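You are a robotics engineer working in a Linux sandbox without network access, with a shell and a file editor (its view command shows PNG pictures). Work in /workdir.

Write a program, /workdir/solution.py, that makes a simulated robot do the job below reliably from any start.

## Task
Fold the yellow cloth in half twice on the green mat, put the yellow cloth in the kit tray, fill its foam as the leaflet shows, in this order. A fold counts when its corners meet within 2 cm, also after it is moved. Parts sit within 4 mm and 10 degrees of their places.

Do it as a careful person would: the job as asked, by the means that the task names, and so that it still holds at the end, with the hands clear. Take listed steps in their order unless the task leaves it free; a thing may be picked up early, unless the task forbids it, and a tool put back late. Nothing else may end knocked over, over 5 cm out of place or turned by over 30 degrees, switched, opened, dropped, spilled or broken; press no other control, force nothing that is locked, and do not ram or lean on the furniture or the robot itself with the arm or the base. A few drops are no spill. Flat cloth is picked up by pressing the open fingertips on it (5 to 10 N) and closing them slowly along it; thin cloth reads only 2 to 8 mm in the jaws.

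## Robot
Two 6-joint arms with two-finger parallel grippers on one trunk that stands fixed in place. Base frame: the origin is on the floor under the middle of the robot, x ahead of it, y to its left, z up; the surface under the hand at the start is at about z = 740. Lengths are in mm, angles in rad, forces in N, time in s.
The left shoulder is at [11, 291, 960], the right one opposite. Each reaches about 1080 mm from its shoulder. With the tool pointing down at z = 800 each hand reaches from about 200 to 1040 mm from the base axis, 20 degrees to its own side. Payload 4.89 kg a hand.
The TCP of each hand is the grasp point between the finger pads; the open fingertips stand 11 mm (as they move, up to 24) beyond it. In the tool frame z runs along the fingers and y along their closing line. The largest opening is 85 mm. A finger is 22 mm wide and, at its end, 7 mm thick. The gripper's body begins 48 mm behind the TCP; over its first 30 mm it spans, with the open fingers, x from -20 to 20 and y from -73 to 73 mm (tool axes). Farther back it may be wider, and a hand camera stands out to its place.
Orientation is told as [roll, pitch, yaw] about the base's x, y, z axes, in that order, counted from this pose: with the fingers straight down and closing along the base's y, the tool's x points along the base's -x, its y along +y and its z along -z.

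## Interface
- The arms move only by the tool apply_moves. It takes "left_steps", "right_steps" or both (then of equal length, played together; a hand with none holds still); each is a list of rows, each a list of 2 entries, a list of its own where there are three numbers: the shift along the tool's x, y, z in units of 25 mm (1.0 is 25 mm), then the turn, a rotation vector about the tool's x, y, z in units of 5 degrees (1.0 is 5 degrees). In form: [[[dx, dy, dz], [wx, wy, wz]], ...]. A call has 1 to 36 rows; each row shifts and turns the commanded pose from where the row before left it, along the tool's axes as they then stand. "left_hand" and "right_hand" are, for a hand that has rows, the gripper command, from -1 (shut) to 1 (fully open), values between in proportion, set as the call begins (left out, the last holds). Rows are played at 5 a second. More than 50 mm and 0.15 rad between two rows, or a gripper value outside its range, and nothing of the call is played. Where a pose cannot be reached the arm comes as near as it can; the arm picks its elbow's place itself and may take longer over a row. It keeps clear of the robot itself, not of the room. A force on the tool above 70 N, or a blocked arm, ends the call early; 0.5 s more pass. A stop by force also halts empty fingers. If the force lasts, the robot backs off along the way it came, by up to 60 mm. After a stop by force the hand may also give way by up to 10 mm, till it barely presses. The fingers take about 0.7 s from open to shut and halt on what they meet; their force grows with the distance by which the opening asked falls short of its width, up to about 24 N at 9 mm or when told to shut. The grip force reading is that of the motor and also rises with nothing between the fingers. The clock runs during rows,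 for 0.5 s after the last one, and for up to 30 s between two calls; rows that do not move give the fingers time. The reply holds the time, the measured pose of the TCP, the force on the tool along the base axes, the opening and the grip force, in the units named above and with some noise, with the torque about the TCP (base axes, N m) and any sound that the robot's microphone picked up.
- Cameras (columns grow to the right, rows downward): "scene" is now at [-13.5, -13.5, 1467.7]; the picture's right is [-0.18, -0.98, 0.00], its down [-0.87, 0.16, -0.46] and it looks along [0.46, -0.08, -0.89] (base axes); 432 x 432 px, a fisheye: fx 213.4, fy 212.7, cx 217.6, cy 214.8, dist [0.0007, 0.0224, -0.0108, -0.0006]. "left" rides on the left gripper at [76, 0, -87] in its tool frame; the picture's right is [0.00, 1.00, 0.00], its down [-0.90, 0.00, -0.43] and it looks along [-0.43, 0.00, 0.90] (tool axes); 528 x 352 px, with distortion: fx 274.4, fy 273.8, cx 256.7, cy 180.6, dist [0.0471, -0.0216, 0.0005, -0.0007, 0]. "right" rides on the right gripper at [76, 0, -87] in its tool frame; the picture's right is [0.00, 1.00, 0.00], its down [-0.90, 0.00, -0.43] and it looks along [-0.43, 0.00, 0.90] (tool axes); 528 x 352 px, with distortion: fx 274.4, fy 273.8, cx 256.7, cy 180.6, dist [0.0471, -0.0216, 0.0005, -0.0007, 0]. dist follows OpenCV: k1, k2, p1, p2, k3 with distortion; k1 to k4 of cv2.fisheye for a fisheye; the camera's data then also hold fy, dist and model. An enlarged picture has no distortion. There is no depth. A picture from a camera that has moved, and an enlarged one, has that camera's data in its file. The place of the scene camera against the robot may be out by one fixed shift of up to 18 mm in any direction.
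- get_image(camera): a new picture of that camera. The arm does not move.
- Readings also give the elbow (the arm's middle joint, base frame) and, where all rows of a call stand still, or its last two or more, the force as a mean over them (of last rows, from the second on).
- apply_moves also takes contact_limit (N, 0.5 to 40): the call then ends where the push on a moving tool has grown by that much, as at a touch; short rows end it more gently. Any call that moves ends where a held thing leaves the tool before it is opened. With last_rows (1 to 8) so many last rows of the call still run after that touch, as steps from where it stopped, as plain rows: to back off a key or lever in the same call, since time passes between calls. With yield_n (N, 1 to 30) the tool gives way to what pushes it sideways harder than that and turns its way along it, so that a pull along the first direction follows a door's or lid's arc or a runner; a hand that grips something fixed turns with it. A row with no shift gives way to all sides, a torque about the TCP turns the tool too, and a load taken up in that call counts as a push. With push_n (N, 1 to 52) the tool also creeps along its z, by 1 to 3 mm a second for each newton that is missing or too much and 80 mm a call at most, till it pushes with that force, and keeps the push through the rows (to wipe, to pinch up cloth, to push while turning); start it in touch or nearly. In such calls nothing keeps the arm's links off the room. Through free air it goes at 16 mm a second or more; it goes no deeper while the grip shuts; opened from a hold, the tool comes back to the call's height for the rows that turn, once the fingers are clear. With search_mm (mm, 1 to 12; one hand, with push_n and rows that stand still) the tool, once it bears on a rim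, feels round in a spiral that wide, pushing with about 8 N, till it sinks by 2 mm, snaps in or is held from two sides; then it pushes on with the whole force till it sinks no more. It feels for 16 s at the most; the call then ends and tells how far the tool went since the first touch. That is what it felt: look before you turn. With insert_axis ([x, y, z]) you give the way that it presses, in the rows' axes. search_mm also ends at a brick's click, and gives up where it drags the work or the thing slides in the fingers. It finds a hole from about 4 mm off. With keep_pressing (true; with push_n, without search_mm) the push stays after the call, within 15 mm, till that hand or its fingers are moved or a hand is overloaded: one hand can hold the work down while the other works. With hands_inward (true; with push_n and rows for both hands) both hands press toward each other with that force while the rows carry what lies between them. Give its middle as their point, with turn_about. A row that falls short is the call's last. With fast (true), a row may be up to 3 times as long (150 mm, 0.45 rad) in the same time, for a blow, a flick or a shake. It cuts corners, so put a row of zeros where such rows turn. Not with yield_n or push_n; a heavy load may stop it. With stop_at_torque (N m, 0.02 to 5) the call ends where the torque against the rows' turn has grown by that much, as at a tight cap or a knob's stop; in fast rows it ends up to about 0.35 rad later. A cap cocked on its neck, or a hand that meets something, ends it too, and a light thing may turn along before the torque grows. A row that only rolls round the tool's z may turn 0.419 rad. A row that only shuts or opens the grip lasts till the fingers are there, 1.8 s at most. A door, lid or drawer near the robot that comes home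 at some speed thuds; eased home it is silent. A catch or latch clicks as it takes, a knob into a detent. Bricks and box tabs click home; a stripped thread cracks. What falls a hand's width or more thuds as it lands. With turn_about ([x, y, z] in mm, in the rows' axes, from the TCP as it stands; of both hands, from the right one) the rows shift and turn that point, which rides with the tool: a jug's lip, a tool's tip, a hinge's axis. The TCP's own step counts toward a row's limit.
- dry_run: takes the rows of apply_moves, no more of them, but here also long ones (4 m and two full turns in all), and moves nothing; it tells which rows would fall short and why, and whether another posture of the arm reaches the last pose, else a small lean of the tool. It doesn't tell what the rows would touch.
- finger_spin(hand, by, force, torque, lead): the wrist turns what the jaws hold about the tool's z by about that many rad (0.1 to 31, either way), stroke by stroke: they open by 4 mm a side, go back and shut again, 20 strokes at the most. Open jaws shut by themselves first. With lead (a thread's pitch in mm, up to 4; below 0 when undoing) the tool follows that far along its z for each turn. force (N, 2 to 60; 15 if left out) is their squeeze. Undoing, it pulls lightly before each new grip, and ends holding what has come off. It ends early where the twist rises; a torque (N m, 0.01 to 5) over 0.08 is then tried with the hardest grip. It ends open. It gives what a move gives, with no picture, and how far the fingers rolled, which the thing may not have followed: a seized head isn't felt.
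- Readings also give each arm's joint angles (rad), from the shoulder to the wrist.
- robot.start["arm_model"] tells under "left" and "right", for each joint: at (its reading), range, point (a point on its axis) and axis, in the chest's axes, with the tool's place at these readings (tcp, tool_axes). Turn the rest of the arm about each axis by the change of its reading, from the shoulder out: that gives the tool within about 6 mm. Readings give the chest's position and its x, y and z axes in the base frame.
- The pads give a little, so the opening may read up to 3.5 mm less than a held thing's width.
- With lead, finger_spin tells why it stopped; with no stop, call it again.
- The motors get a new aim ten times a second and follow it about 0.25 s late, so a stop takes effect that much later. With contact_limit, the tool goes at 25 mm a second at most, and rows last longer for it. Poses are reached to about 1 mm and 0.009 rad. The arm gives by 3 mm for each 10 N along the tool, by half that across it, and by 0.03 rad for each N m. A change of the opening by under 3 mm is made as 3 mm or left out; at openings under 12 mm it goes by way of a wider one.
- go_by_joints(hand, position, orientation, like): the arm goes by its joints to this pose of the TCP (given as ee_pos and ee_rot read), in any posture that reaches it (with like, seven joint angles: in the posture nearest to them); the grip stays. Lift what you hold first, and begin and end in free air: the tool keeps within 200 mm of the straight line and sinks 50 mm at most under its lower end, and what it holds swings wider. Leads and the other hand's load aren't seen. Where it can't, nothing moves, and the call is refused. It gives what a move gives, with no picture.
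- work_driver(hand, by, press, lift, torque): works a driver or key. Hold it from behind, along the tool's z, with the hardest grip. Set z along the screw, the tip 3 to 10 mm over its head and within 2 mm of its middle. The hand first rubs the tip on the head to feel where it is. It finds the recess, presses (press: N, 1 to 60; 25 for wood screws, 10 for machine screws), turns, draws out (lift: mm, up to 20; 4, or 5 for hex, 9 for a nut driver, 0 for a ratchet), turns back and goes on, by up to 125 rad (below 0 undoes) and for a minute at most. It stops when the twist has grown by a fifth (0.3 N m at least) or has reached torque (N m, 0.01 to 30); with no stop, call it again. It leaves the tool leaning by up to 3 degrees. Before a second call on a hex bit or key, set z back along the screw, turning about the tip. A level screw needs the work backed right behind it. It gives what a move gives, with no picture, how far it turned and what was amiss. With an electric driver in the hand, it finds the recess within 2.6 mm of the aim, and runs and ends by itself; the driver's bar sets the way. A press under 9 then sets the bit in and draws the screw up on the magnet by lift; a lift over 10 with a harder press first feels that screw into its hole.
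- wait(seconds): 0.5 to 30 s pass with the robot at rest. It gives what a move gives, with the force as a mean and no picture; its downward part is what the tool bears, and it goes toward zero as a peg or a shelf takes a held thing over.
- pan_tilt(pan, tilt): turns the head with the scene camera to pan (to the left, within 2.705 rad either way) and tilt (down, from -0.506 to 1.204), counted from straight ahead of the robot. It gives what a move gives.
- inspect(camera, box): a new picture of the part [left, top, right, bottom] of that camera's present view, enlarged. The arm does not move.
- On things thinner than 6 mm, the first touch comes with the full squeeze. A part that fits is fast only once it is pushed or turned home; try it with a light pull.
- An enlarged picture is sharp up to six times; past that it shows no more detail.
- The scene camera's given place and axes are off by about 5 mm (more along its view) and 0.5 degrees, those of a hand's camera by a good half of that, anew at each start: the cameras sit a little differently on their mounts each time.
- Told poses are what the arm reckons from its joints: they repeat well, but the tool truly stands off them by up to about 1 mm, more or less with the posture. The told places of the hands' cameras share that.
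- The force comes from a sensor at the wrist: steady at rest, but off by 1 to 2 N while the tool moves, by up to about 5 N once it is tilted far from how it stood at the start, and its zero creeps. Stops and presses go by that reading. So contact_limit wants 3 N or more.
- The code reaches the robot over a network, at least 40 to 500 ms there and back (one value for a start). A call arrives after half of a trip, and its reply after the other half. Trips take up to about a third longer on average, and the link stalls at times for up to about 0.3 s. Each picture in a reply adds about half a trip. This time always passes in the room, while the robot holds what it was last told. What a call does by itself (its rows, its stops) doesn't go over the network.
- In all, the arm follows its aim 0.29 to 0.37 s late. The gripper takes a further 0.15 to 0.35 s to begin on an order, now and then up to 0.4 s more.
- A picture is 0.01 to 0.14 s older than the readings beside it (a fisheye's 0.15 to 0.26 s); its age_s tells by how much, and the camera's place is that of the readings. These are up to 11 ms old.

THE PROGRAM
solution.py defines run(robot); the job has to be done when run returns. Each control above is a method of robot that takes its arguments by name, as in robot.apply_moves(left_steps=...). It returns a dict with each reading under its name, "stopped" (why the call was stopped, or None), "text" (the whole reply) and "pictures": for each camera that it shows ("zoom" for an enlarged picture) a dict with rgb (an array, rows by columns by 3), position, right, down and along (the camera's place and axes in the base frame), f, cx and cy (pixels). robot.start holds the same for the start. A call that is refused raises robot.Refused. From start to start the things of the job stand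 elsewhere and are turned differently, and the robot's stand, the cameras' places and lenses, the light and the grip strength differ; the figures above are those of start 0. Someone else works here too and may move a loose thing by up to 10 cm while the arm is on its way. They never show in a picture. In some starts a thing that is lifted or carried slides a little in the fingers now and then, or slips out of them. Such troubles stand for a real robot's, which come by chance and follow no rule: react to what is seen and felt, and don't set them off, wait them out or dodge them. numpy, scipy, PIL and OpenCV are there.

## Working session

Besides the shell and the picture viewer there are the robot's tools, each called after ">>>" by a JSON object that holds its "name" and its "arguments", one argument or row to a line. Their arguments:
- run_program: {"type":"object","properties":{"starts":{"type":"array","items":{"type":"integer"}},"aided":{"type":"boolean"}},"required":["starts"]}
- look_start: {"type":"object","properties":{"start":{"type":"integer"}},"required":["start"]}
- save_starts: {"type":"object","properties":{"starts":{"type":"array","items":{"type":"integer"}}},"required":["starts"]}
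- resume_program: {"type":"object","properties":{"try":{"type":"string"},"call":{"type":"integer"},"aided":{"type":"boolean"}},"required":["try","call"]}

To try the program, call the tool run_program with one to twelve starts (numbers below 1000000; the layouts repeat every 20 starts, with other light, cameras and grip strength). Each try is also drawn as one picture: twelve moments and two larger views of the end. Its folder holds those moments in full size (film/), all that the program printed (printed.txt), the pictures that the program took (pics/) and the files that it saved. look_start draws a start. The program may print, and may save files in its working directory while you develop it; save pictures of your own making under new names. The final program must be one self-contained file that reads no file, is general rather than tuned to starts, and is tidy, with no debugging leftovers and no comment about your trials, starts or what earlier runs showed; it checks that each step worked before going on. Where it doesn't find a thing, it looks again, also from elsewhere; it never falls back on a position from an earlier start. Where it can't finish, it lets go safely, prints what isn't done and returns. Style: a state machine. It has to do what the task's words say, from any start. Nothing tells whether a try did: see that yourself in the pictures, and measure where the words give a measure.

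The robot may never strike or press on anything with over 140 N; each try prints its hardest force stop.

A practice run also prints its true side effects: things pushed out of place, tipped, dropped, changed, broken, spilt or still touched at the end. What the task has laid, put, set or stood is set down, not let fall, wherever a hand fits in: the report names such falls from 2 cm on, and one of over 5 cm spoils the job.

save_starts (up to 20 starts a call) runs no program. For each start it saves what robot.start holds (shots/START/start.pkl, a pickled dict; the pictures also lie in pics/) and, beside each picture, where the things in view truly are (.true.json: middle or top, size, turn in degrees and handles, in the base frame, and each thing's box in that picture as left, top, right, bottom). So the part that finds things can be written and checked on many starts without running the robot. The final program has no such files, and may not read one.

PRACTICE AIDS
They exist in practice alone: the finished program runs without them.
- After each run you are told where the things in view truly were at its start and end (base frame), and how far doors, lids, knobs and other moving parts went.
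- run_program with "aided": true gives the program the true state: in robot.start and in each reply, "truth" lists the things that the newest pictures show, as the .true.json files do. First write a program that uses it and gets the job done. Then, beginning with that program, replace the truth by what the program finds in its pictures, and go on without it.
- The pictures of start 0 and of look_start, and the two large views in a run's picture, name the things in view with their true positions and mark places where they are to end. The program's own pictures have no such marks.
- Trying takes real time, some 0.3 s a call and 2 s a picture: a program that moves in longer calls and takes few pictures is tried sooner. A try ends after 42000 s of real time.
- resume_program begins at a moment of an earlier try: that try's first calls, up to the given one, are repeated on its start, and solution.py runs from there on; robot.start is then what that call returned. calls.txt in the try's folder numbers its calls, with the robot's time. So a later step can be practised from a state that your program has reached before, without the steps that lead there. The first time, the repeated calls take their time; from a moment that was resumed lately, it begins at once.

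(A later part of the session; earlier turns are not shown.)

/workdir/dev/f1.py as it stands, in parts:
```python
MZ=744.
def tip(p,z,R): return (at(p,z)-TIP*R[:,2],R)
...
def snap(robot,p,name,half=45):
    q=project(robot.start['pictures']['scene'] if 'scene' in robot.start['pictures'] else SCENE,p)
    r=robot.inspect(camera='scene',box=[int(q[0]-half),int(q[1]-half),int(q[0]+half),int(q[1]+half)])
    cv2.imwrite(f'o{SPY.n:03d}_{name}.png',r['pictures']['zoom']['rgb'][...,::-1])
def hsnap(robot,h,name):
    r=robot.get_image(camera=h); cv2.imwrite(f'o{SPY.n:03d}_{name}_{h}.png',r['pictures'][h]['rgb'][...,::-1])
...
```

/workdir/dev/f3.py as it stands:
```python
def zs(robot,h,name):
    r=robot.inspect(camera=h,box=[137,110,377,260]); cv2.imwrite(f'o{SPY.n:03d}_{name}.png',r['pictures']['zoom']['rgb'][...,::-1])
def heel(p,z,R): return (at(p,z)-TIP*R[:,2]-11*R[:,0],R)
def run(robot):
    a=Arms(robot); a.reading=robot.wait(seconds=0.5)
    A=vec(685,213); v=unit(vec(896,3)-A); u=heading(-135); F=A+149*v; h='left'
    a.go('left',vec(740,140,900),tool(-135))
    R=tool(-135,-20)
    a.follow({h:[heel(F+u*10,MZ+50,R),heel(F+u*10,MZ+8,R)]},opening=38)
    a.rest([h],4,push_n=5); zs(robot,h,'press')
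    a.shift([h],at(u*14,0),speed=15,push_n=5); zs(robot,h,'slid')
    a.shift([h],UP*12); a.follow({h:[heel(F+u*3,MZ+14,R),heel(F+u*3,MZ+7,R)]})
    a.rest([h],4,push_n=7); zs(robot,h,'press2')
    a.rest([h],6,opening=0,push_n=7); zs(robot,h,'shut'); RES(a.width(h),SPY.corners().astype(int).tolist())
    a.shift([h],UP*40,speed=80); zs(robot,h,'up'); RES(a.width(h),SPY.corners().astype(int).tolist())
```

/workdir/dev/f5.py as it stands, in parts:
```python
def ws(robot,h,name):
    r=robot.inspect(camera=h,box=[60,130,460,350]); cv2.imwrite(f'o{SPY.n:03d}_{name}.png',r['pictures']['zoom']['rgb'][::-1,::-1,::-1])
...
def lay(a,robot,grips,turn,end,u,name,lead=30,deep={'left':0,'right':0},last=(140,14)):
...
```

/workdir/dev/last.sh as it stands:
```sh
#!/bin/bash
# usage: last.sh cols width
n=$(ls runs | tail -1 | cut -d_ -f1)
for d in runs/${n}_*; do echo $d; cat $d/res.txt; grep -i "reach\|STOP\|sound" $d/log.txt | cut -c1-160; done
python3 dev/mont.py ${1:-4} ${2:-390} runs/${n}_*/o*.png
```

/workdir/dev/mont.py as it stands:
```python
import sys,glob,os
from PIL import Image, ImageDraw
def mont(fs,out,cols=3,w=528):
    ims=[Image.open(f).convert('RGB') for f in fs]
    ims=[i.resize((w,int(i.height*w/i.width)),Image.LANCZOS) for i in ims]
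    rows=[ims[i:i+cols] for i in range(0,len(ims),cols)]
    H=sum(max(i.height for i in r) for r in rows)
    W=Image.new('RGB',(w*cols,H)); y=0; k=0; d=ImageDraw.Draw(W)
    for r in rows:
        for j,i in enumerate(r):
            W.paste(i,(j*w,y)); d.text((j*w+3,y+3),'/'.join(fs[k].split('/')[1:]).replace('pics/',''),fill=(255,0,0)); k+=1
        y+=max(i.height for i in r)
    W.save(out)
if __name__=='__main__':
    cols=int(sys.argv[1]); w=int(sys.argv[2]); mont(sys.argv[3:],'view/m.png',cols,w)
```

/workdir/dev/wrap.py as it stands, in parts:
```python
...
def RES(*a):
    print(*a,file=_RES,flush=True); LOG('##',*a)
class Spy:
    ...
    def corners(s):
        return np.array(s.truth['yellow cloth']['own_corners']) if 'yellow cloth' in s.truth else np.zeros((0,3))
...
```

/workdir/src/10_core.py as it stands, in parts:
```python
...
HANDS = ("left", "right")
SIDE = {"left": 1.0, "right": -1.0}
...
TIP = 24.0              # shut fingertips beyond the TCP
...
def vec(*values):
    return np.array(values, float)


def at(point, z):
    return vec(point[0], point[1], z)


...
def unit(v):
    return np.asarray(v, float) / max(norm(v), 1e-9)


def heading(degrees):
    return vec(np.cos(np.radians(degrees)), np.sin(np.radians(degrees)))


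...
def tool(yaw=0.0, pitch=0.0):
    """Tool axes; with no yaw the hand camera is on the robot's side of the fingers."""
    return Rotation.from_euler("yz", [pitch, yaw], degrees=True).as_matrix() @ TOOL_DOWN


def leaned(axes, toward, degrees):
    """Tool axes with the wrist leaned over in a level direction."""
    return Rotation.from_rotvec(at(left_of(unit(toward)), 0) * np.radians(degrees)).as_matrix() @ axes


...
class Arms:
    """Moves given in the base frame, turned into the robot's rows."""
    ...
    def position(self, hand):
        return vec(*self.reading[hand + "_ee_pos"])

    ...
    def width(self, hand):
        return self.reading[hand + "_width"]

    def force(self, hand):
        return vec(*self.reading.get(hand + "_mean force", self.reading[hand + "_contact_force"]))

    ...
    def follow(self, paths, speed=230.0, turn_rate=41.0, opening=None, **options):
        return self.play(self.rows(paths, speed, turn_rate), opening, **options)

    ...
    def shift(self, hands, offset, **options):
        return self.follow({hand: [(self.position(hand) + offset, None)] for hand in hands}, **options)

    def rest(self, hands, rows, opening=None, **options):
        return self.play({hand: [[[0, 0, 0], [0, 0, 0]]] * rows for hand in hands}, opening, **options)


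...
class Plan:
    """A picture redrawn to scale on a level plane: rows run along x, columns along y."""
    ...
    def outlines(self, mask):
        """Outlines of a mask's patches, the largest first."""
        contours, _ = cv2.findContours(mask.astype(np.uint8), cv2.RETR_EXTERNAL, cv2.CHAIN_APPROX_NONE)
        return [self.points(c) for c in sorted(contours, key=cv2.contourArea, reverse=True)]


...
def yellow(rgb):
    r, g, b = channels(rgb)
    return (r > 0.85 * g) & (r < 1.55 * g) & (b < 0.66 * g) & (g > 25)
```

View /workdir/view/m.png

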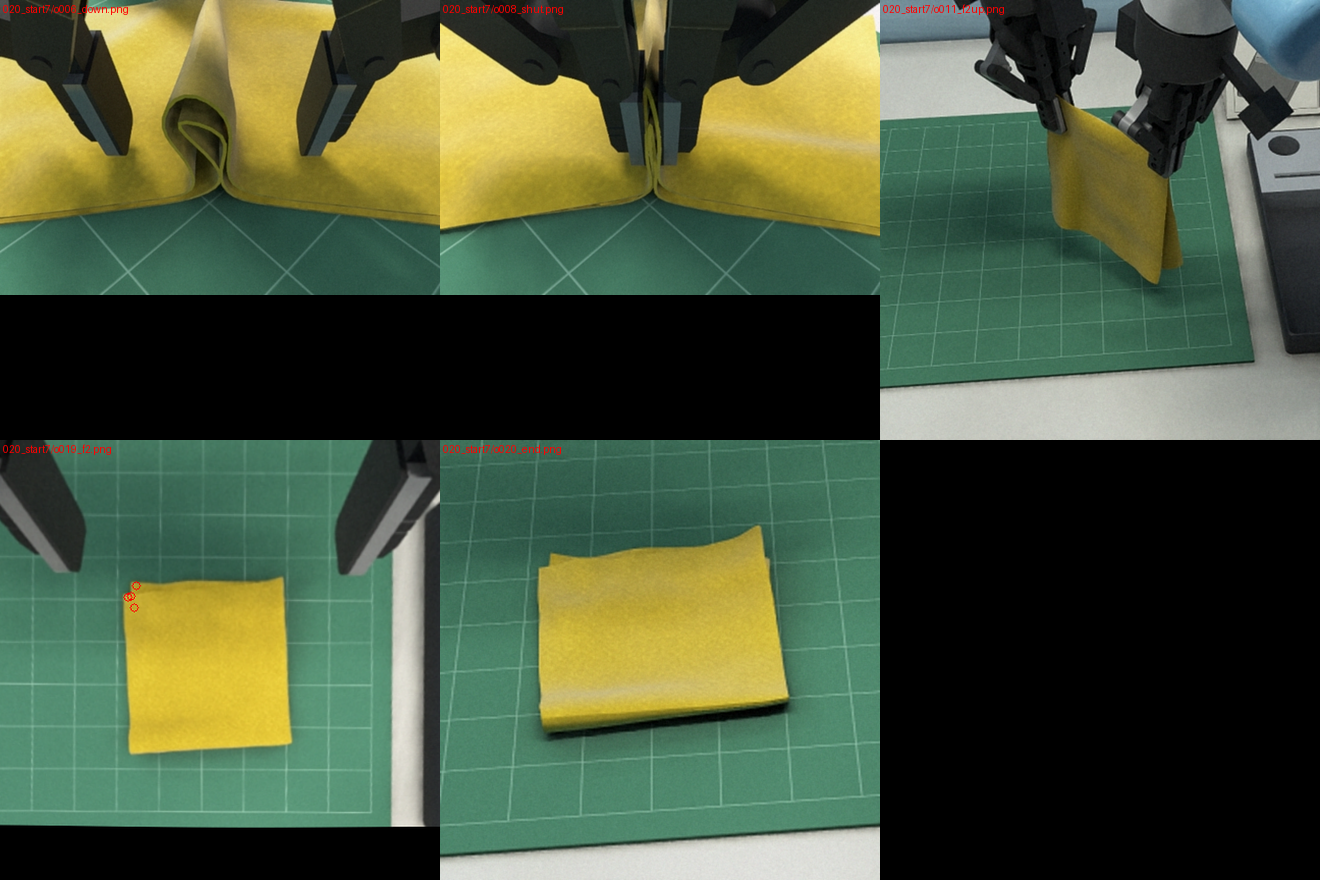

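```bash
cd /workdir && cat > dev/f6.py <<'EOF'
def run(robot):
    global SCENE
    k=int(_os.path.basename(_os.getcwd())[:3])-21
    guide,d,op,zt=[(1,22,34,9),(0,25,55,9),(1,35,34,9)][k]
    a=Arms(robot); SCENE=robot.get_image(camera='scene')['pictures']['scene']; a.reading=robot.wait(seconds=0.5)
    A=vec(685,213); v=unit(vec(896,3)-A); u=heading(-135); F=A+149*v; M=F+150*u
    R=tool(-135,-10); RR=tool(45,-10)
    a.follow({'left':[tip(F+u*18,MZ+(zt if guide else 45),R)],'right':[tip(M-u*10,MZ+10,RR)]},speed=60)
    a.rest(['left'],2,opening=op)
    a.shift(HANDS,at(u*d,0),speed=30); F=F+u*d; M=M+u*d
    a.follow({'left':[tip(F+u*18,MZ+zt,R)]},speed=50); ws(robot,'left','down'); RES(SPY.corners().astype(int).tolist())
    a.rest(['left'],6,opening=0); ws(robot,'left','shut'); RES(a.width('left'),SPY.corners().astype(int).tolist())
    G={'left':(F+u*18,R),'right':(M-u*10,RR)}
    c=(F+M)/2-d*u
    lay(a,robot,G,45,c+vec(-75,0),vec(-1,0),'f2')
    snap(robot,at(c,750),'end',20); RES(SPY.n,SPY.corners().astype(int).tolist(),SPY.truth['yellow cloth']['top_z'])
EOF
cat src/10_core.py src/15_body.py dev/f1.py dev/f3.py dev/f5.py dev/f6.py dev/wrap.py > solution.py
```

```text
(no output)
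```

>>> {"name": "resume_program", "arguments": {
  "try": "runs/018_start7",
  "call": 88,
  "aided": true
}}

```text
start 7: the program ran to its end; ended at 238 s after 19 calls; force stops 0; side effects: none; picture: runs/021_start7/film.png
truly, at the start (base frame, mm): yellow cloth middle [765.0, 146.0, 757.0], its own corners [[730.0, 194.0, 753.0], [685.0, 139.0, 745.0], [878.0, 97.0, 745.0], [870.0, 256.0, 746.0]], 40% lying open; green mat top [775.0, 130.0, 744.0], turned 90.0 degrees; kit tray top [680.0, -240.0, 744.0], turned -90.0 degrees; blue spray bottle middle [670.0, -499.0, 789.0], turned -94.0 degrees; red primer bottle middle [824.0, -427.0, 774.0], turned 78.0 degrees; green wax tube middle [504.0, -442.0, 780.0], turned 160.0 degrees; pocket squeegee middle [609.0, -395.0, 789.0], turned -90.0 degrees; felt block middle [756.0, -433.0, 770.0], turned 24.0 degrees; kit tray middle [730.0, -240.0, 755.0], turned -90.0 degrees
truly, at the end (base frame, mm): yellow cloth middle [729.0, 69.0, 749.0], its own corners [[795.0, 133.0, 745.0], [803.0, 137.0, 760.0], [792.0, 148.0, 751.0], [774.0, 143.0, 745.0]], 27% lying open; green mat top [775.0, 130.0, 744.0], turned 90.0 degrees; kit tray top [680.0, -240.0, 744.0], turned -90.0 degrees; green wax tube middle [504.0, -442.0, 780.0], turned 160.0 degrees; kit tray middle [730.0, -240.0, 755.0], turned -90.0 degrees
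```

>>> {"name": "resume_program", "arguments": {
  "try": "runs/018_start7",
  "call": 88,
  "aided": true
}}

```text
start 7: the program ran to its end; ended at 241 s after 19 calls; force stops 0; side effects: none; picture: runs/022_start7/film.png
truly, at the start (base frame, mm): yellow cloth middle [765.0, 146.0, 757.0], its own corners [[730.0, 194.0, 753.0], [685.0, 139.0, 745.0], [878.0, 97.0, 745.0], [870.0, 256.0, 746.0]], 40% lying open; green mat top [775.0, 130.0, 744.0], turned 90.0 degrees; kit tray top [680.0, -240.0, 744.0], turned -90.0 degrees; blue spray bottle middle [670.0, -499.0, 789.0], turned -94.0 degrees; red primer bottle middle [824.0, -427.0, 774.0], turned 78.0 degrees; green wax tube middle [504.0, -442.0, 780.0], turned 160.0 degrees; pocket squeegee middle [609.0, -395.0, 789.0], turned -90.0 degrees; felt block middle [756.0, -433.0, 770.0], turned 24.0 degrees; kit tray middle [730.0, -240.0, 755.0], turned -90.0 degrees
truly, at the end (base frame, mm): yellow cloth middle [726.0, 70.0, 748.0], its own corners [[780.0, 152.0, 745.0], [811.0, 130.0, 753.0], [792.0, 147.0, 746.0], [755.0, 146.0, 745.0]], 28% lying open; green mat top [775.0, 130.0, 744.0], turned 90.0 degrees; kit tray top [680.0, -240.0, 744.0], turned -90.0 degrees; green wax tube middle [504.0, -442.0, 780.0], turned 160.0 degrees; kit tray middle [730.0, -240.0, 755.0], turned -90.0 degrees
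```

>>> {"name": "resume_program", "arguments": {
  "try": "runs/018_start7",
  "call": 88,
  "aided": true
}}

```text
start 7: the program ran to its end; ended at 238 s after 19 calls; force stops 0; side effects: none; picture: runs/023_start7/film.png
truly, at the start (base frame, mm): yellow cloth middle [765.0, 146.0, 757.0], its own corners [[730.0, 194.0, 753.0], [685.0, 139.0, 745.0], [878.0, 97.0, 745.0], [870.0, 256.0, 746.0]], 40% lying open; green mat top [775.0, 130.0, 744.0], turned 90.0 degrees; kit tray top [680.0, -240.0, 744.0], turned -90.0 degrees; blue spray bottle middle [670.0, -499.0, 789.0], turned -94.0 degrees; red primer bottle middle [824.0, -427.0, 774.0], turned 78.0 degrees; green wax tube middle [504.0, -442.0, 780.0], turned 160.0 degrees; pocket squeegee middle [609.0, -395.0, 789.0], turned -90.0 degrees; felt block middle [756.0, -433.0, 770.0], turned 24.0 degrees; kit tray middle [730.0, -240.0, 755.0], turned -90.0 degrees
truly, at the end (base frame, mm): yellow cloth middle [727.0, 71.0, 748.0], its own corners [[792.0, 145.0, 745.0], [793.0, 149.0, 752.0], [792.0, 149.0, 754.0], [783.0, 142.0, 745.0]], 27% lying open; green mat top [775.0, 130.0, 744.0], turned 90.0 degrees; kit tray top [680.0, -240.0, 744.0], turned -90.0 degrees; green wax tube middle [504.0, -442.0, 780.0], turned 160.0 degrees; kit tray middle [730.0, -240.0, 755.0], turned -90.0 degrees
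```

```bash
cd /workdir && tail -n 9 runs/02[123]_start7/res.txt; python3 dev/mont.py 4 380 runs/02[123]_start7/o*.png
```

```text
==> runs/021_start7/res.txt <==
[[686, 189, 746], [874, 4, 749], [871, 3, 749], [685, 187, 747]]
3.6 [[686, 189, 747], [873, 4, 751], [868, 18, 746], [699, 181, 745]]
   up 11 [[756, 105, 786], [782, 73, 784], [789, 91, 797], [771, 106, 803]] [ 0.6 -0.2  0.1] [ 0.4  0.5 -1.3] 3.6 3.9
   laid 15 [[795, 133, 745], [803, 137, 760], [792, 148, 751], [774, 143, 745]]
19 [[795, 133, 745], [803, 137, 760], [792, 148, 751], [774, 143, 745]] 773.0

==> runs/022_start7/res.txt <==
[[687, 187, 746], [872, 4, 749], [868, 3, 749], [686, 184, 747]]
6.5 [[707, 180, 747], [871, 5, 750], [866, 14, 747], [712, 176, 747]]
   up 11 [[772, 107, 804], [773, 65, 776], [781, 91, 795], [771, 106, 810]] [ 0.8  0.  -0.1] [ 0.3  0.6 -1.2] 4.7 3.9
   laid 15 [[780, 151, 745], [812, 130, 753], [793, 147, 746], [755, 146, 745]]
19 [[780, 152, 745], [811, 130, 753], [792, 147, 746], [755, 146, 745]] 762.0

==> runs/023_start7/res.txt <==
[[686, 179, 746], [864, 5, 749], [860, 3, 749], [685, 176, 747]]
3.9 [[694, 176, 745], [859, 14, 748], [857, 11, 749], [694, 173, 747]]
   up 11 [[764, 95, 794], [781, 76, 795], [785, 81, 800], [763, 93, 801]] [ 0.8 -0.   0. ] [ 0.   0.5 -1.3] 3.9 3.9
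   laid 15 [[792, 145, 745], [793, 149, 752], [792, 149, 754], [783, 142, 745]]
19 [[792, 145, 745], [793, 149, 752], [792, 149, 754], [783, 142, 745]] 759.0
```

View /workdir/view/m.png

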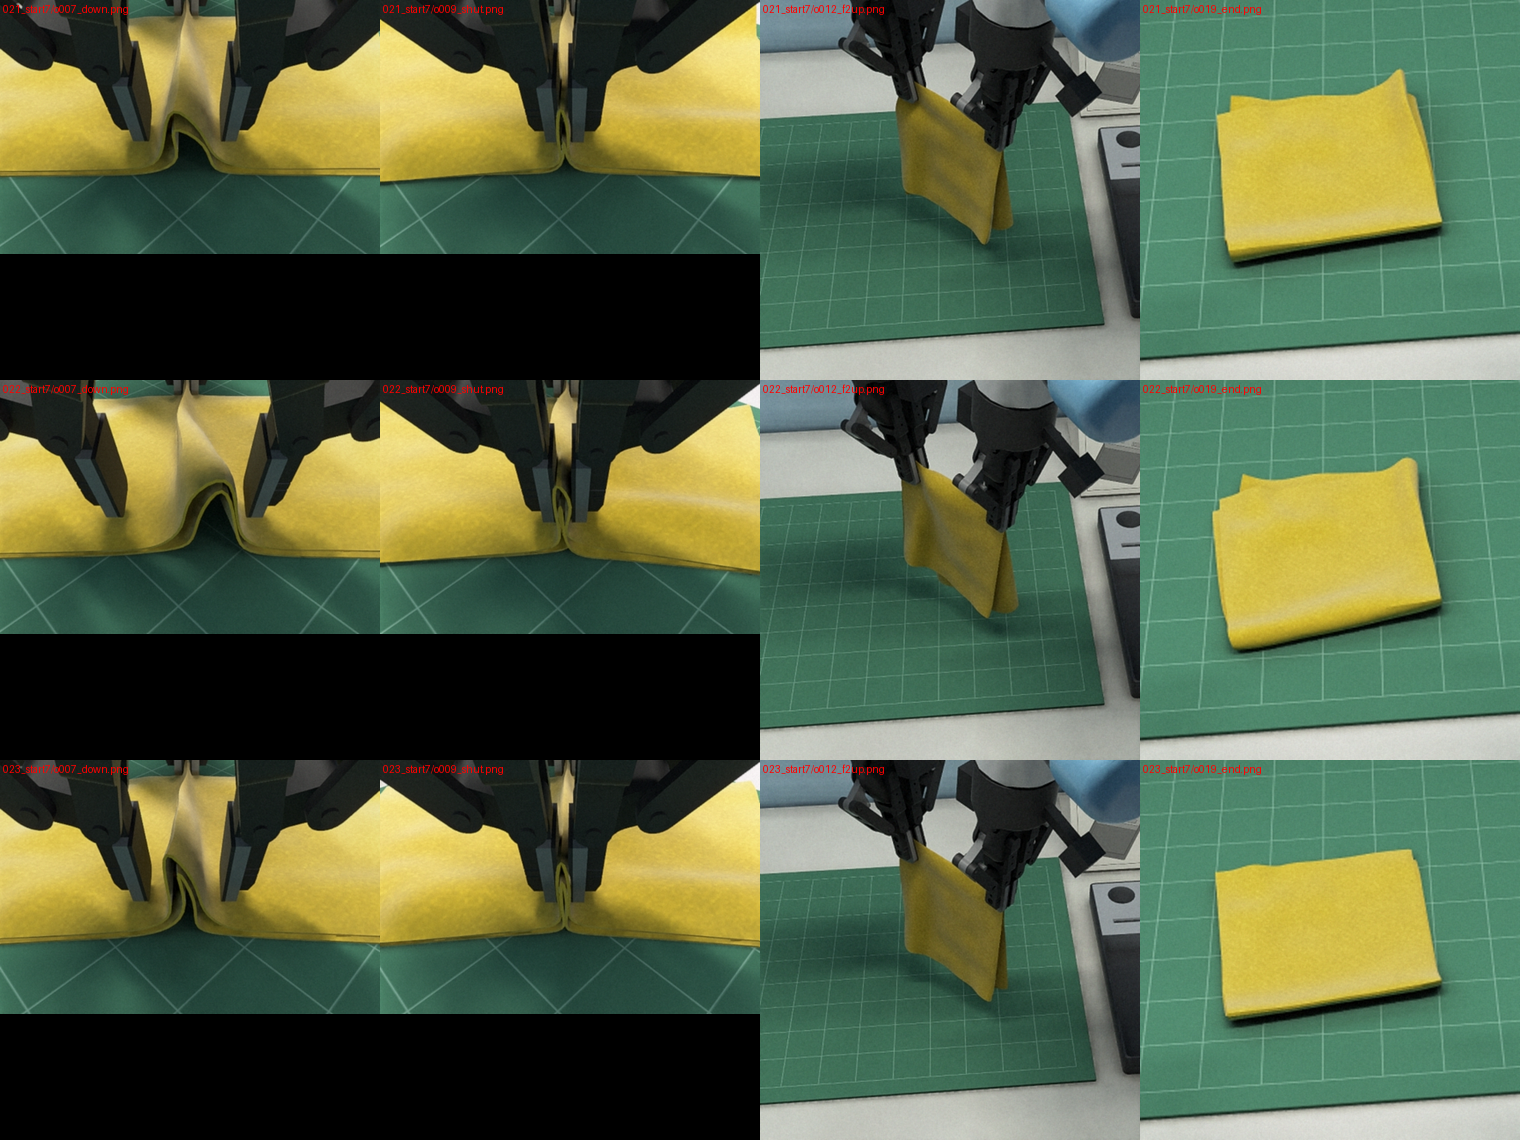

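```bash
cd /workdir
cat > dev/g1.py <<'EOF'
def lower(p,z,R,op,u):
    s=np.sign(R[:2,1]@u)
    return (at(p,z)-TIP*R[:,2]-s*op/2*R[:,1],R)
def side(robot,name):
    r=robot.inspect(camera='left',box=[110,40,400,200]); cv2.imwrite(f'o{SPY.n:03d}_{name}.png',r['pictures']['zoom']['rgb'][::-1,::-1,::-1])
def run(robot):
    global SCENE
    a=Arms(robot); SCENE=robot.get_image(camera='scene')['pictures']['scene']; a.reading=robot.wait(seconds=0.5)
    a.follow({'left':[(vec(740,70,950),tool(0,15))],'right':[(vec(560,-200,960),tool(90))]},opening=85)
    pl=Plan(robot.get_image(camera='left')['pictures']['left'],vec(727,70),150,MZ+8); o=pl.outlines(yellow(pl.rgb))[0]
    near=o[o[:,0]<o[:,0].min()+25]; y=(near[:,1].min()+near[:,1].max())/2; N=vec(o[abs(o[:,1]-y)<10][:,0].min(),y); RES(N)
    u=vec(-1,0); R=leaned(tool(90),u,35); op=30
    a.follow({'left':[tip(vec(670,200),MZ+150,tool(-90,-30)),tip(vec(670,170),MZ+50,tool(-90,-45))]})
    a.follow({'right':[lower(N+u*10,MZ+60,R,op,u),lower(N+u*10,MZ+4.5,R,op,u)]},opening=op); side(robot,'before')
    a.follow({'right':[lower(N-u*4,MZ+4.5,R,op,u)]},speed=30); side(robot,'touch'); RES(a.force('right'))
    a.follow({'right':[lower(N-u*16,MZ+26,R,op,u)]},speed=30); side(robot,'raised')
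    a.shift(['right'],R[:,2]*22,speed=30); side(robot,'in')
    a.rest(['right'],5,opening=0); side(robot,'shut'); RES(SPY.n,a.width('right'),SPY.corners().astype(int).tolist())
    a.follow({'left':[tip(vec(690,250),MZ+140,tool(-90,-45))],'right':[tip(N-u*40,MZ+70,R)]},speed=60); side(robot,'up')
    snap(robot,at(N,800),'up',30)
    a.follow({'right':[tip(N-u*100,MZ+170,tool(90))]},speed=80); a.rest(['right'],4); snap(robot,at(N-u*100,850),'up2',30); hsnap(robot,'right','up2')
    RES(SPY.n,a.width('right'),SPY.corners().astype(int).tolist())
    s=N-u*150
    a.follow({'right':[tip(s+u*d,MZ+z,leaned(tool(90),u,l)) for d,z,l in[(0,145,0),(30,110,10),(100,45,30),(130,22,35),(140,14,35)]]},speed=100)
    a.rest(['right'],4,opening=24); h='right'
    a.follow({h:[(a.position(h)+at(u*35,25),None),(a.position(h)+vec(-50,-150,100),None)]},speed=100)
    snap(robot,at(N-u*75,750),'end',20); RES(SPY.n,SPY.corners().astype(int).tolist(),SPY.truth['yellow cloth']['top_z'])
EOF
cat src/10_core.py src/15_body.py dev/f1.py dev/g1.py dev/wrap.py > solution.py
```

```text
(no output)
```

>>> {"name": "resume_program", "arguments": {
  "try": "runs/023_start7",
  "call": 107,
  "aided": true
}}

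```text
start 7: the program ran to its end; ended at 277 s after 26 calls; force stops 0; side effects: none; picture: runs/024_start7/film.png
truly, at the start (base frame, mm): yellow cloth middle [765.0, 146.0, 757.0], its own corners [[730.0, 194.0, 753.0], [685.0, 139.0, 745.0], [878.0, 97.0, 745.0], [870.0, 256.0, 746.0]], 40% lying open; green mat top [775.0, 130.0, 744.0], turned 90.0 degrees; kit tray top [680.0, -240.0, 744.0], turned -90.0 degrees; blue spray bottle middle [670.0, -499.0, 789.0], turned -94.0 degrees; red primer bottle middle [824.0, -427.0, 774.0], turned 78.0 degrees; green wax tube middle [504.0, -442.0, 780.0], turned 160.0 degrees; pocket squeegee middle [609.0, -395.0, 789.0], turned -90.0 degrees; felt block middle [756.0, -433.0, 770.0], turned 24.0 degrees; kit tray middle [730.0, -240.0, 755.0], turned -90.0 degrees
truly, at the end (base frame, mm): yellow cloth middle [728.0, 71.0, 748.0], its own corners [[792.0, 145.0, 745.0], [793.0, 149.0, 752.0], [791.0, 149.0, 754.0], [783.0, 142.0, 745.0]], 26% lying open; green mat top [775.0, 130.0, 744.0], turned 90.0 degrees; red primer bottle middle [824.0, -427.0, 774.0], turned 78.0 degrees; green wax tube middle [504.0, -442.0, 780.0], turned 160.0 degrees; kit tray middle [730.0, -240.0, 755.0], turned -90.0 degrees
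```

```bash
cd /workdir && dev/last.sh 5 310
```

```text
runs/024_start7
[648.   63.5]
[-0.3 -0.4 -1.9]
15 0.0 [[792, 145, 745], [793, 149, 752], [794, 148, 754], [783, 142, 745]]
22 0.0 [[792, 145, 745], [793, 149, 752], [792, 149, 753], [783, 142, 745]]
26 [[792, 145, 745], [793, 149, 752], [791, 149, 754], [783, 142, 745]] 759.0
```

View /workdir/view/m.png

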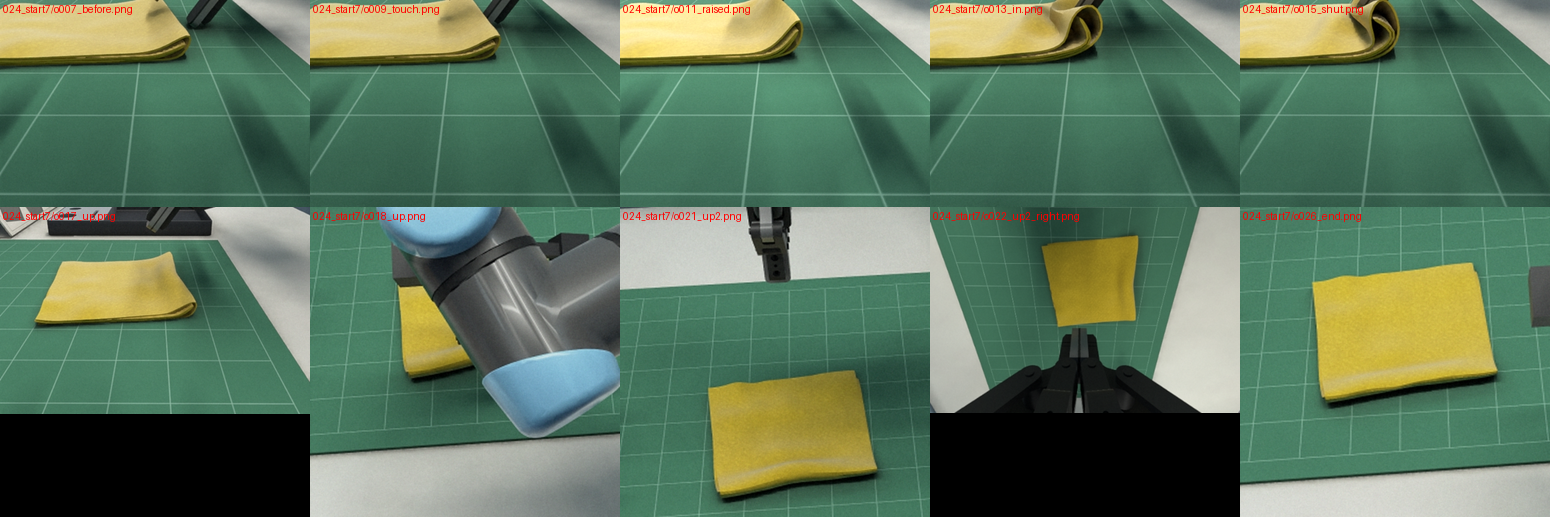

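```bash
cd /workdir && python3 - <<'EOF'
s=open('dev/g1.py').read()
s=s.replace("box=[110,40,400,200]","box=[130,130,330,260]").replace("R=leaned(tool(90),u,35); op=30","R=leaned(tool(90),u,45); op=30").replace("MZ+4.5","MZ+5.5")
s=s.replace("""    a.follow({'right':[lower(N-u*16,MZ+26,R,op,u)]},speed=30); side(robot,'raised')
    a.shift(['right'],R[:,2]*22,speed=30); side(robot,'in')
""","""    a.follow({'right':[lower(N-u*12,MZ+5.5,R,op,u)]},speed=30); side(robot,'12')
    a.follow({'right':[lower(N-u*22,MZ+5.5,R,op,u)]},speed=30); side(robot,'22')
""")
open('dev/g1.py','w').write(s)
EOF
cat src/10_core.py src/15_body.py dev/f1.py dev/g1.py dev/wrap.py > solution.py
```

```text
(no output)
```

>>> {"name": "resume_program", "arguments": {
  "try": "runs/023_start7",
  "call": 107,
  "aided": true
}}

```text
start 7: the program ran to its end; ended at 277 s after 26 calls; force stops 0; side effects: none; picture: runs/025_start7/film.png
truly, at the start (base frame, mm): yellow cloth middle [765.0, 146.0, 757.0], its own corners [[730.0, 194.0, 753.0], [685.0, 139.0, 745.0], [878.0, 97.0, 745.0], [870.0, 256.0, 746.0]], 40% lying open; green mat top [775.0, 130.0, 744.0], turned 90.0 degrees; kit tray top [680.0, -240.0, 744.0], turned -90.0 degrees; blue spray bottle middle [670.0, -499.0, 789.0], turned -94.0 degrees; red primer bottle middle [824.0, -427.0, 774.0], turned 78.0 degrees; green wax tube middle [504.0, -442.0, 780.0], turned 160.0 degrees; pocket squeegee middle [609.0, -395.0, 789.0], turned -90.0 degrees; felt block middle [756.0, -433.0, 770.0], turned 24.0 degrees; kit tray middle [730.0, -240.0, 755.0], turned -90.0 degrees
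truly, at the end (base frame, mm): yellow cloth middle [741.0, 44.0, 763.0], its own corners [[779.0, 88.0, 747.0], [784.0, 83.0, 745.0], [790.0, 141.0, 745.0], [759.0, 66.0, 745.0]], 22% lying open; green mat top [775.0, 130.0, 744.0], turned 90.0 degrees; red primer bottle middle [824.0, -427.0, 774.0], turned 78.0 degrees; green wax tube middle [504.0, -442.0, 780.0], turned 160.0 degrees; kit tray middle [730.0, -240.0, 755.0], turned -90.0 degrees
```

```bash
cd /workdir && dev/last.sh 5 310
```

```text
runs/025_start7
[648.   63.5]
[-0.4  0.3 -2.8]
15 1.6 [[794, 145, 745], [795, 149, 751], [795, 149, 753], [783, 142, 745]]
22 1.6 [[753, 76, 747], [783, 83, 745], [772, 97, 757], [735, 64, 756]]
26 [[779, 88, 747], [784, 83, 745], [790, 141, 745], [759, 66, 745]] 791.0
```

View /workdir/view/m.png

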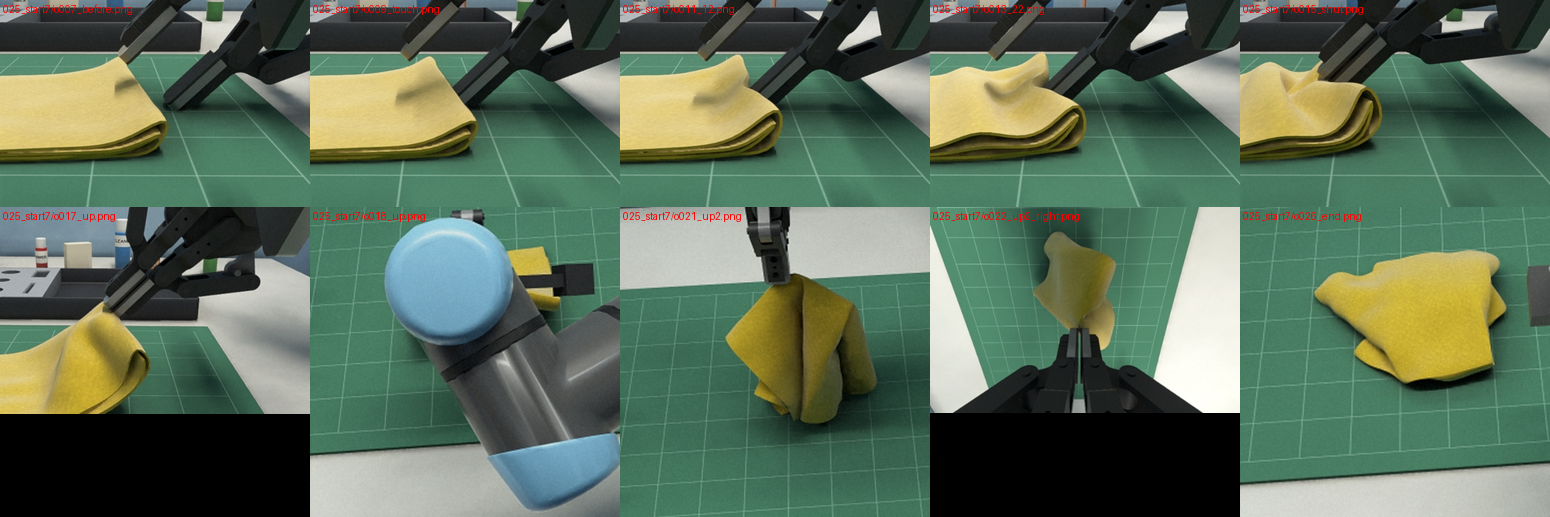

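```bash
cd /workdir
cat > dev/g2.py <<'EOF'
def both(robot,name):
    for h in HANDS:
        r=robot.inspect(camera=h,box=[150,170,370,300]); im=r['pictures']['zoom']['rgb'][::-1,::(-1 if h=='left' else 1),::-1]
        cv2.imwrite(f'o{h[0]}{SPY.n:03d}_{name}.png',im)
def run(robot):
    global SCENE
    a=Arms(robot); SCENE=robot.get_image(camera='scene')['pictures']['scene']; a.reading=robot.wait(seconds=0.5)
    a.follow({'left':[(vec(700,70,950),tool(0,15))],'right':[(vec(560,-200,960),tool(90))]},opening=85)
    pl=Plan(robot.get_image(camera='left')['pictures']['left'],vec(727,70),150,MZ+8); o=pl.outlines(yellow(pl.rgb))[0]
    near=o[o[:,0]<o[:,0].min()+25]; N={}
    for h,y in (('left',near[:,1].max()-16),('right',near[:,1].min()+14)): N[h]=vec(o[abs(o[:,1]-y)<3][:,0].min(),y)
    RES(N); u=vec(-1,0); op=32; R0={h:tool(-90*SIDE[h],-7) for h in HANDS}
    def go(pts,**k): assert not a.follow({h:[lower(N[h]-u*s,MZ+z,leaned(R0[h],u,l),op,u) for s,z,l in pts] for h in HANDS},**k)
    a.follow({h:[tip(N[h]+[0,SIDE[h]*80],MZ+150,R0[h])] for h in HANDS})
    go([(-10,60,20),(-10,4.2,20)],opening=op); both(robot,'before')
    go([(3,4.2,20)],speed=25); both(robot,'touch'); RES(a.force('left'),a.force('right'))
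    go([(10,12,20),(19,18,25)],speed=25); both(robot,'raised')
    go([(25,6,28)],speed=25); both(robot,'in')
    a.rest(HANDS,5,opening=0); both(robot,'shut'); RES(SPY.n,a.width('left'),a.width('right'),SPY.corners().astype(int).tolist())
    c=(N['left']+N['right'])/2
    lay(a,robot,{h:(N[h]-u*40,R0[h]) for h in HANDS},0,c,u,'zc')
    snap(robot,at(c-u*75,750),'zend',20); RES(SPY.n,SPY.corners().astype(int).tolist(),SPY.truth['yellow cloth']['top_z'])
EOF
cat src/10_core.py src/15_body.py dev/f1.py dev/f5.py dev/g1.py dev/g2.py dev/wrap.py > solution.py
```

```text
(no output)
```

>>> {"name": "resume_program", "arguments": {
  "try": "runs/023_start7",
  "call": 107,
  "aided": true
}}

```text
start 7: the program ran to its end; ended at 277 s after 30 calls; force stops 0; side effects: none; picture: runs/026_start7/film.png
truly, at the start (base frame, mm): yellow cloth middle [765.0, 146.0, 757.0], its own corners [[730.0, 194.0, 753.0], [685.0, 139.0, 745.0], [878.0, 97.0, 745.0], [870.0, 256.0, 746.0]], 40% lying open; green mat top [775.0, 130.0, 744.0], turned 90.0 degrees; kit tray top [680.0, -240.0, 744.0], turned -90.0 degrees; blue spray bottle middle [670.0, -499.0, 789.0], turned -94.0 degrees; red primer bottle middle [824.0, -427.0, 774.0], turned 78.0 degrees; green wax tube middle [504.0, -442.0, 780.0], turned 160.0 degrees; pocket squeegee middle [609.0, -395.0, 789.0], turned -90.0 degrees; felt block middle [756.0, -433.0, 770.0], turned 24.0 degrees; kit tray middle [730.0, -240.0, 755.0], turned -90.0 degrees
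truly, at the end (base frame, mm): yellow cloth middle [714.0, 71.0, 748.0], its own corners [[782.0, 145.0, 745.0], [782.0, 145.0, 753.0], [777.0, 150.0, 752.0], [765.0, 137.0, 745.0]], 27% lying open; green mat top [775.0, 130.0, 744.0], turned 90.0 degrees; blue spray bottle middle [670.0, -499.0, 789.0], turned -94.0 degrees; green wax tube middle [504.0, -442.0, 780.0], turned 160.0 degrees; pocket squeegee middle [609.0, -395.0, 789.0], turned -90.0 degrees; kit tray middle [730.0, -240.0, 755.0], turned -90.0 degrees
```

```bash
cd /workdir && dev/last.sh 5 310; python3 dev/mont.py 5 310 runs/026*/ol*.png runs/026*/or*.png runs/026*/o0*.png
```

```text
runs/026_start7
{'left': array([644., 125.]), 'right': array([658.,   0.])}
[-1.2  0.9 -0.2] [-0.1  0.1 -1.3]
20 3.9 2.9 [[799, 141, 745], [804, 145, 750], [806, 144, 750], [783, 142, 745]]
   up 22 [[677, 131, 784], [706, 129, 785], [703, 133, 793], [679, 131, 795]] [ 0.3  0.1 -0.3] [ 0.   0.2 -0.8] 3.6 2.9
   laid 26 [[782, 145, 745], [782, 145, 753], [776, 151, 752], [765, 137, 745]]
30 [[782, 145, 745], [782, 145, 753], [777, 150, 752], [765, 137, 745]] 764.0
```

View /workdir/view/m.png

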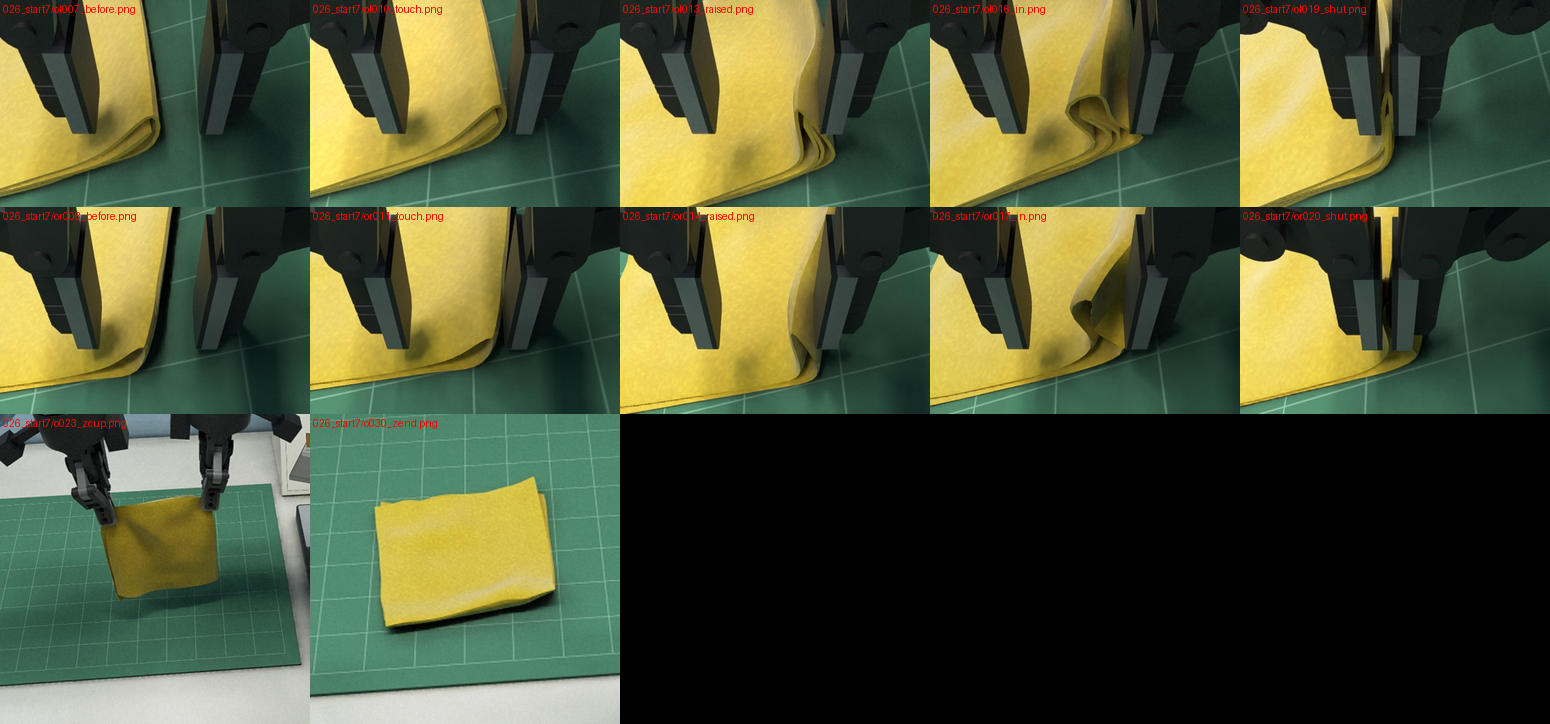

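```bash
cd /workdir
python3 - <<'EOF'
s=open('dev/g2.py').read()
i=s.index("    go([(-10,60,20)"); j=s.index("    a.rest(HANDS,5,opening=0)")
s=s[:i]+"""    k=int(_os.path.basename(_os.getcwd())[:3])-27
    P=[[(3,4.2,20),(9,12,20)],[(3,4.2,20),(9,12,20),(11,6,30)],[(3,5.3,38)]][k]
    go([(-10,60,P[0][2]),(-10,*P[0][1:])],opening=op)
    go(P,speed=25); both(robot,'raised')
"""+s[j:]
s=s.replace("N[h]-u*40","N[h]-u*25")
open('dev/g2.py','w').write(s)
EOF
cat src/10_core.py src/15_body.py dev/f1.py dev/f5.py dev/g1.py dev/g2.py dev/wrap.py > solution.py
```

```text
(no output)
```

>>> {"name": "resume_program", "arguments": {
  "try": "runs/023_start7",
  "call": 107,
  "aided": true
}}

```text
start 7: the program ran to its end; ended at 272 s after 22 calls; force stops 0; side effects: none; picture: runs/027_start7/film.png
truly, at the start (base frame, mm): yellow cloth middle [765.0, 146.0, 757.0], its own corners [[730.0, 194.0, 753.0], [685.0, 139.0, 745.0], [878.0, 97.0, 745.0], [870.0, 256.0, 746.0]], 40% lying open; green mat top [775.0, 130.0, 744.0], turned 90.0 degrees; kit tray top [680.0, -240.0, 744.0], turned -90.0 degrees; blue spray bottle middle [670.0, -499.0, 789.0], turned -94.0 degrees; red primer bottle middle [824.0, -427.0, 774.0], turned 78.0 degrees; green wax tube middle [504.0, -442.0, 780.0], turned 160.0 degrees; pocket squeegee middle [609.0, -395.0, 789.0], turned -90.0 degrees; felt block middle [756.0, -433.0, 770.0], turned 24.0 degrees; kit tray middle [730.0, -240.0, 755.0], turned -90.0 degrees
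truly, at the end (base frame, mm): yellow cloth middle [727.0, 64.0, 748.0], its own corners [[795.0, 131.0, 745.0], [797.0, 134.0, 754.0], [794.0, 143.0, 753.0], [783.0, 127.0, 745.0]], 28% lying open; green mat top [775.0, 130.0, 744.0], turned 90.0 degrees; blue spray bottle middle [670.0, -499.0, 789.0], turned -94.0 degrees; green wax tube middle [504.0, -442.0, 780.0], turned 160.0 degrees; pocket squeegee middle [609.0, -395.0, 789.0], turned -90.0 degrees; kit tray middle [730.0, -240.0, 755.0], turned -90.0 degrees
```

>>> {"name": "resume_program", "arguments": {
  "try": "runs/023_start7",
  "call": 107,
  "aided": true
}}

```text
start 7: the program ran to its end; ended at 272 s after 22 calls; force stops 0; side effects: none; picture: runs/028_start7/film.png
truly, at the start (base frame, mm): yellow cloth middle [765.0, 146.0, 757.0], its own corners [[730.0, 194.0, 753.0], [685.0, 139.0, 745.0], [878.0, 97.0, 745.0], [870.0, 256.0, 746.0]], 40% lying open; green mat top [775.0, 130.0, 744.0], turned 90.0 degrees; kit tray top [680.0, -240.0, 744.0], turned -90.0 degrees; blue spray bottle middle [670.0, -499.0, 789.0], turned -94.0 degrees; red primer bottle middle [824.0, -427.0, 774.0], turned 78.0 degrees; green wax tube middle [504.0, -442.0, 780.0], turned 160.0 degrees; pocket squeegee middle [609.0, -395.0, 789.0], turned -90.0 degrees; felt block middle [756.0, -433.0, 770.0], turned 24.0 degrees; kit tray middle [730.0, -240.0, 755.0], turned -90.0 degrees
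truly, at the end (base frame, mm): yellow cloth middle [729.0, 64.0, 748.0], its own corners [[795.0, 134.0, 745.0], [796.0, 140.0, 753.0], [793.0, 146.0, 753.0], [783.0, 129.0, 745.0]], 27% lying open; green mat top [775.0, 130.0, 744.0], turned 90.0 degrees; blue spray bottle middle [670.0, -499.0, 789.0], turned -94.0 degrees; green wax tube middle [504.0, -442.0, 780.0], turned 160.0 degrees; pocket squeegee middle [609.0, -395.0, 789.0], turned -90.0 degrees; kit tray middle [730.0, -240.0, 755.0], turned -90.0 degrees
```

>>> {"name": "resume_program", "arguments": {
  "try": "runs/023_start7",
  "call": 107,
  "aided": true
}}

```text
start 7: the program ran to its end; ended at 273 s after 22 calls; force stops 0; side effects: none; picture: runs/029_start7/film.png
truly, at the start (base frame, mm): yellow cloth middle [765.0, 146.0, 757.0], its own corners [[730.0, 194.0, 753.0], [685.0, 139.0, 745.0], [878.0, 97.0, 745.0], [870.0, 256.0, 746.0]], 40% lying open; green mat top [775.0, 130.0, 744.0], turned 90.0 degrees; kit tray top [680.0, -240.0, 744.0], turned -90.0 degrees; blue spray bottle middle [670.0, -499.0, 789.0], turned -94.0 degrees; red primer bottle middle [824.0, -427.0, 774.0], turned 78.0 degrees; green wax tube middle [504.0, -442.0, 780.0], turned 160.0 degrees; pocket squeegee middle [609.0, -395.0, 789.0], turned -90.0 degrees; felt block middle [756.0, -433.0, 770.0], turned 24.0 degrees; kit tray middle [730.0, -240.0, 755.0], turned -90.0 degrees
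truly, at the end (base frame, mm): yellow cloth middle [727.0, 67.0, 748.0], its own corners [[793.0, 136.0, 745.0], [794.0, 145.0, 752.0], [791.0, 149.0, 752.0], [782.0, 129.0, 745.0]], 27% lying open; green mat top [775.0, 130.0, 744.0], turned 90.0 degrees; blue spray bottle middle [670.0, -499.0, 789.0], turned -94.0 degrees; green wax tube middle [504.0, -442.0, 780.0], turned 160.0 degrees; pocket squeegee middle [609.0, -395.0, 789.0], turned -90.0 degrees; kit tray middle [730.0, -240.0, 755.0], turned -90.0 degrees
```

```bash
cd /workdir && tail -n 4 runs/02[789]_start7/res.txt; python3 dev/mont.py 5 310 $(for n in 7 8 9; do ls runs/02${n}_start7/o[lr]*.png runs/02${n}_start7/o*zend.png; done)
```

```text
==> runs/027_start7/res.txt <==
12 2.9 3.1 [[792, 144, 745], [793, 148, 752], [795, 147, 753], [783, 142, 745]]
   up 14 [[654, 123, 775], [684, 122, 775], [683, 126, 778], [655, 123, 783]] [ 0.5  0.1 -0.4] [ 0.1 -0.2 -0.9] 2.9 3.1
   laid 18 [[795, 131, 745], [797, 135, 753], [794, 144, 752], [783, 127, 745]]
22 [[795, 131, 745], [797, 134, 754], [794, 143, 753], [783, 127, 745]] 761.0

==> runs/028_start7/res.txt <==
12 3.1 2.3 [[793, 145, 745], [796, 150, 751], [797, 150, 753], [783, 142, 745]]
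   up 14 [[654, 124, 773], [683, 123, 773], [682, 128, 778], [655, 124, 782]] [ 0.3  0.3 -0.3] [-0.  -0.1 -0.6] 2.9 2.1
   laid 18 [[795, 134, 745], [796, 141, 753], [793, 146, 753], [783, 129, 745]]
22 [[795, 134, 745], [796, 140, 753], [793, 146, 753], [783, 129, 745]] 761.0

==> runs/029_start7/res.txt <==
12 3.1 2.9 [[792, 145, 745], [793, 149, 752], [792, 149, 754], [783, 142, 745]]
   up 14 [[653, 124, 774], [680, 126, 773], [679, 130, 776], [654, 123, 782]] [ 0.6  0.2 -0.3] [ 0.4  0.1 -0.9] 3.1 2.3
   laid 18 [[793, 136, 745], [794, 145, 752], [791, 149, 752], [782, 129, 745]]
22 [[793, 136, 745], [794, 145, 752], [791, 149, 752], [782, 129, 745]] 760.0
```

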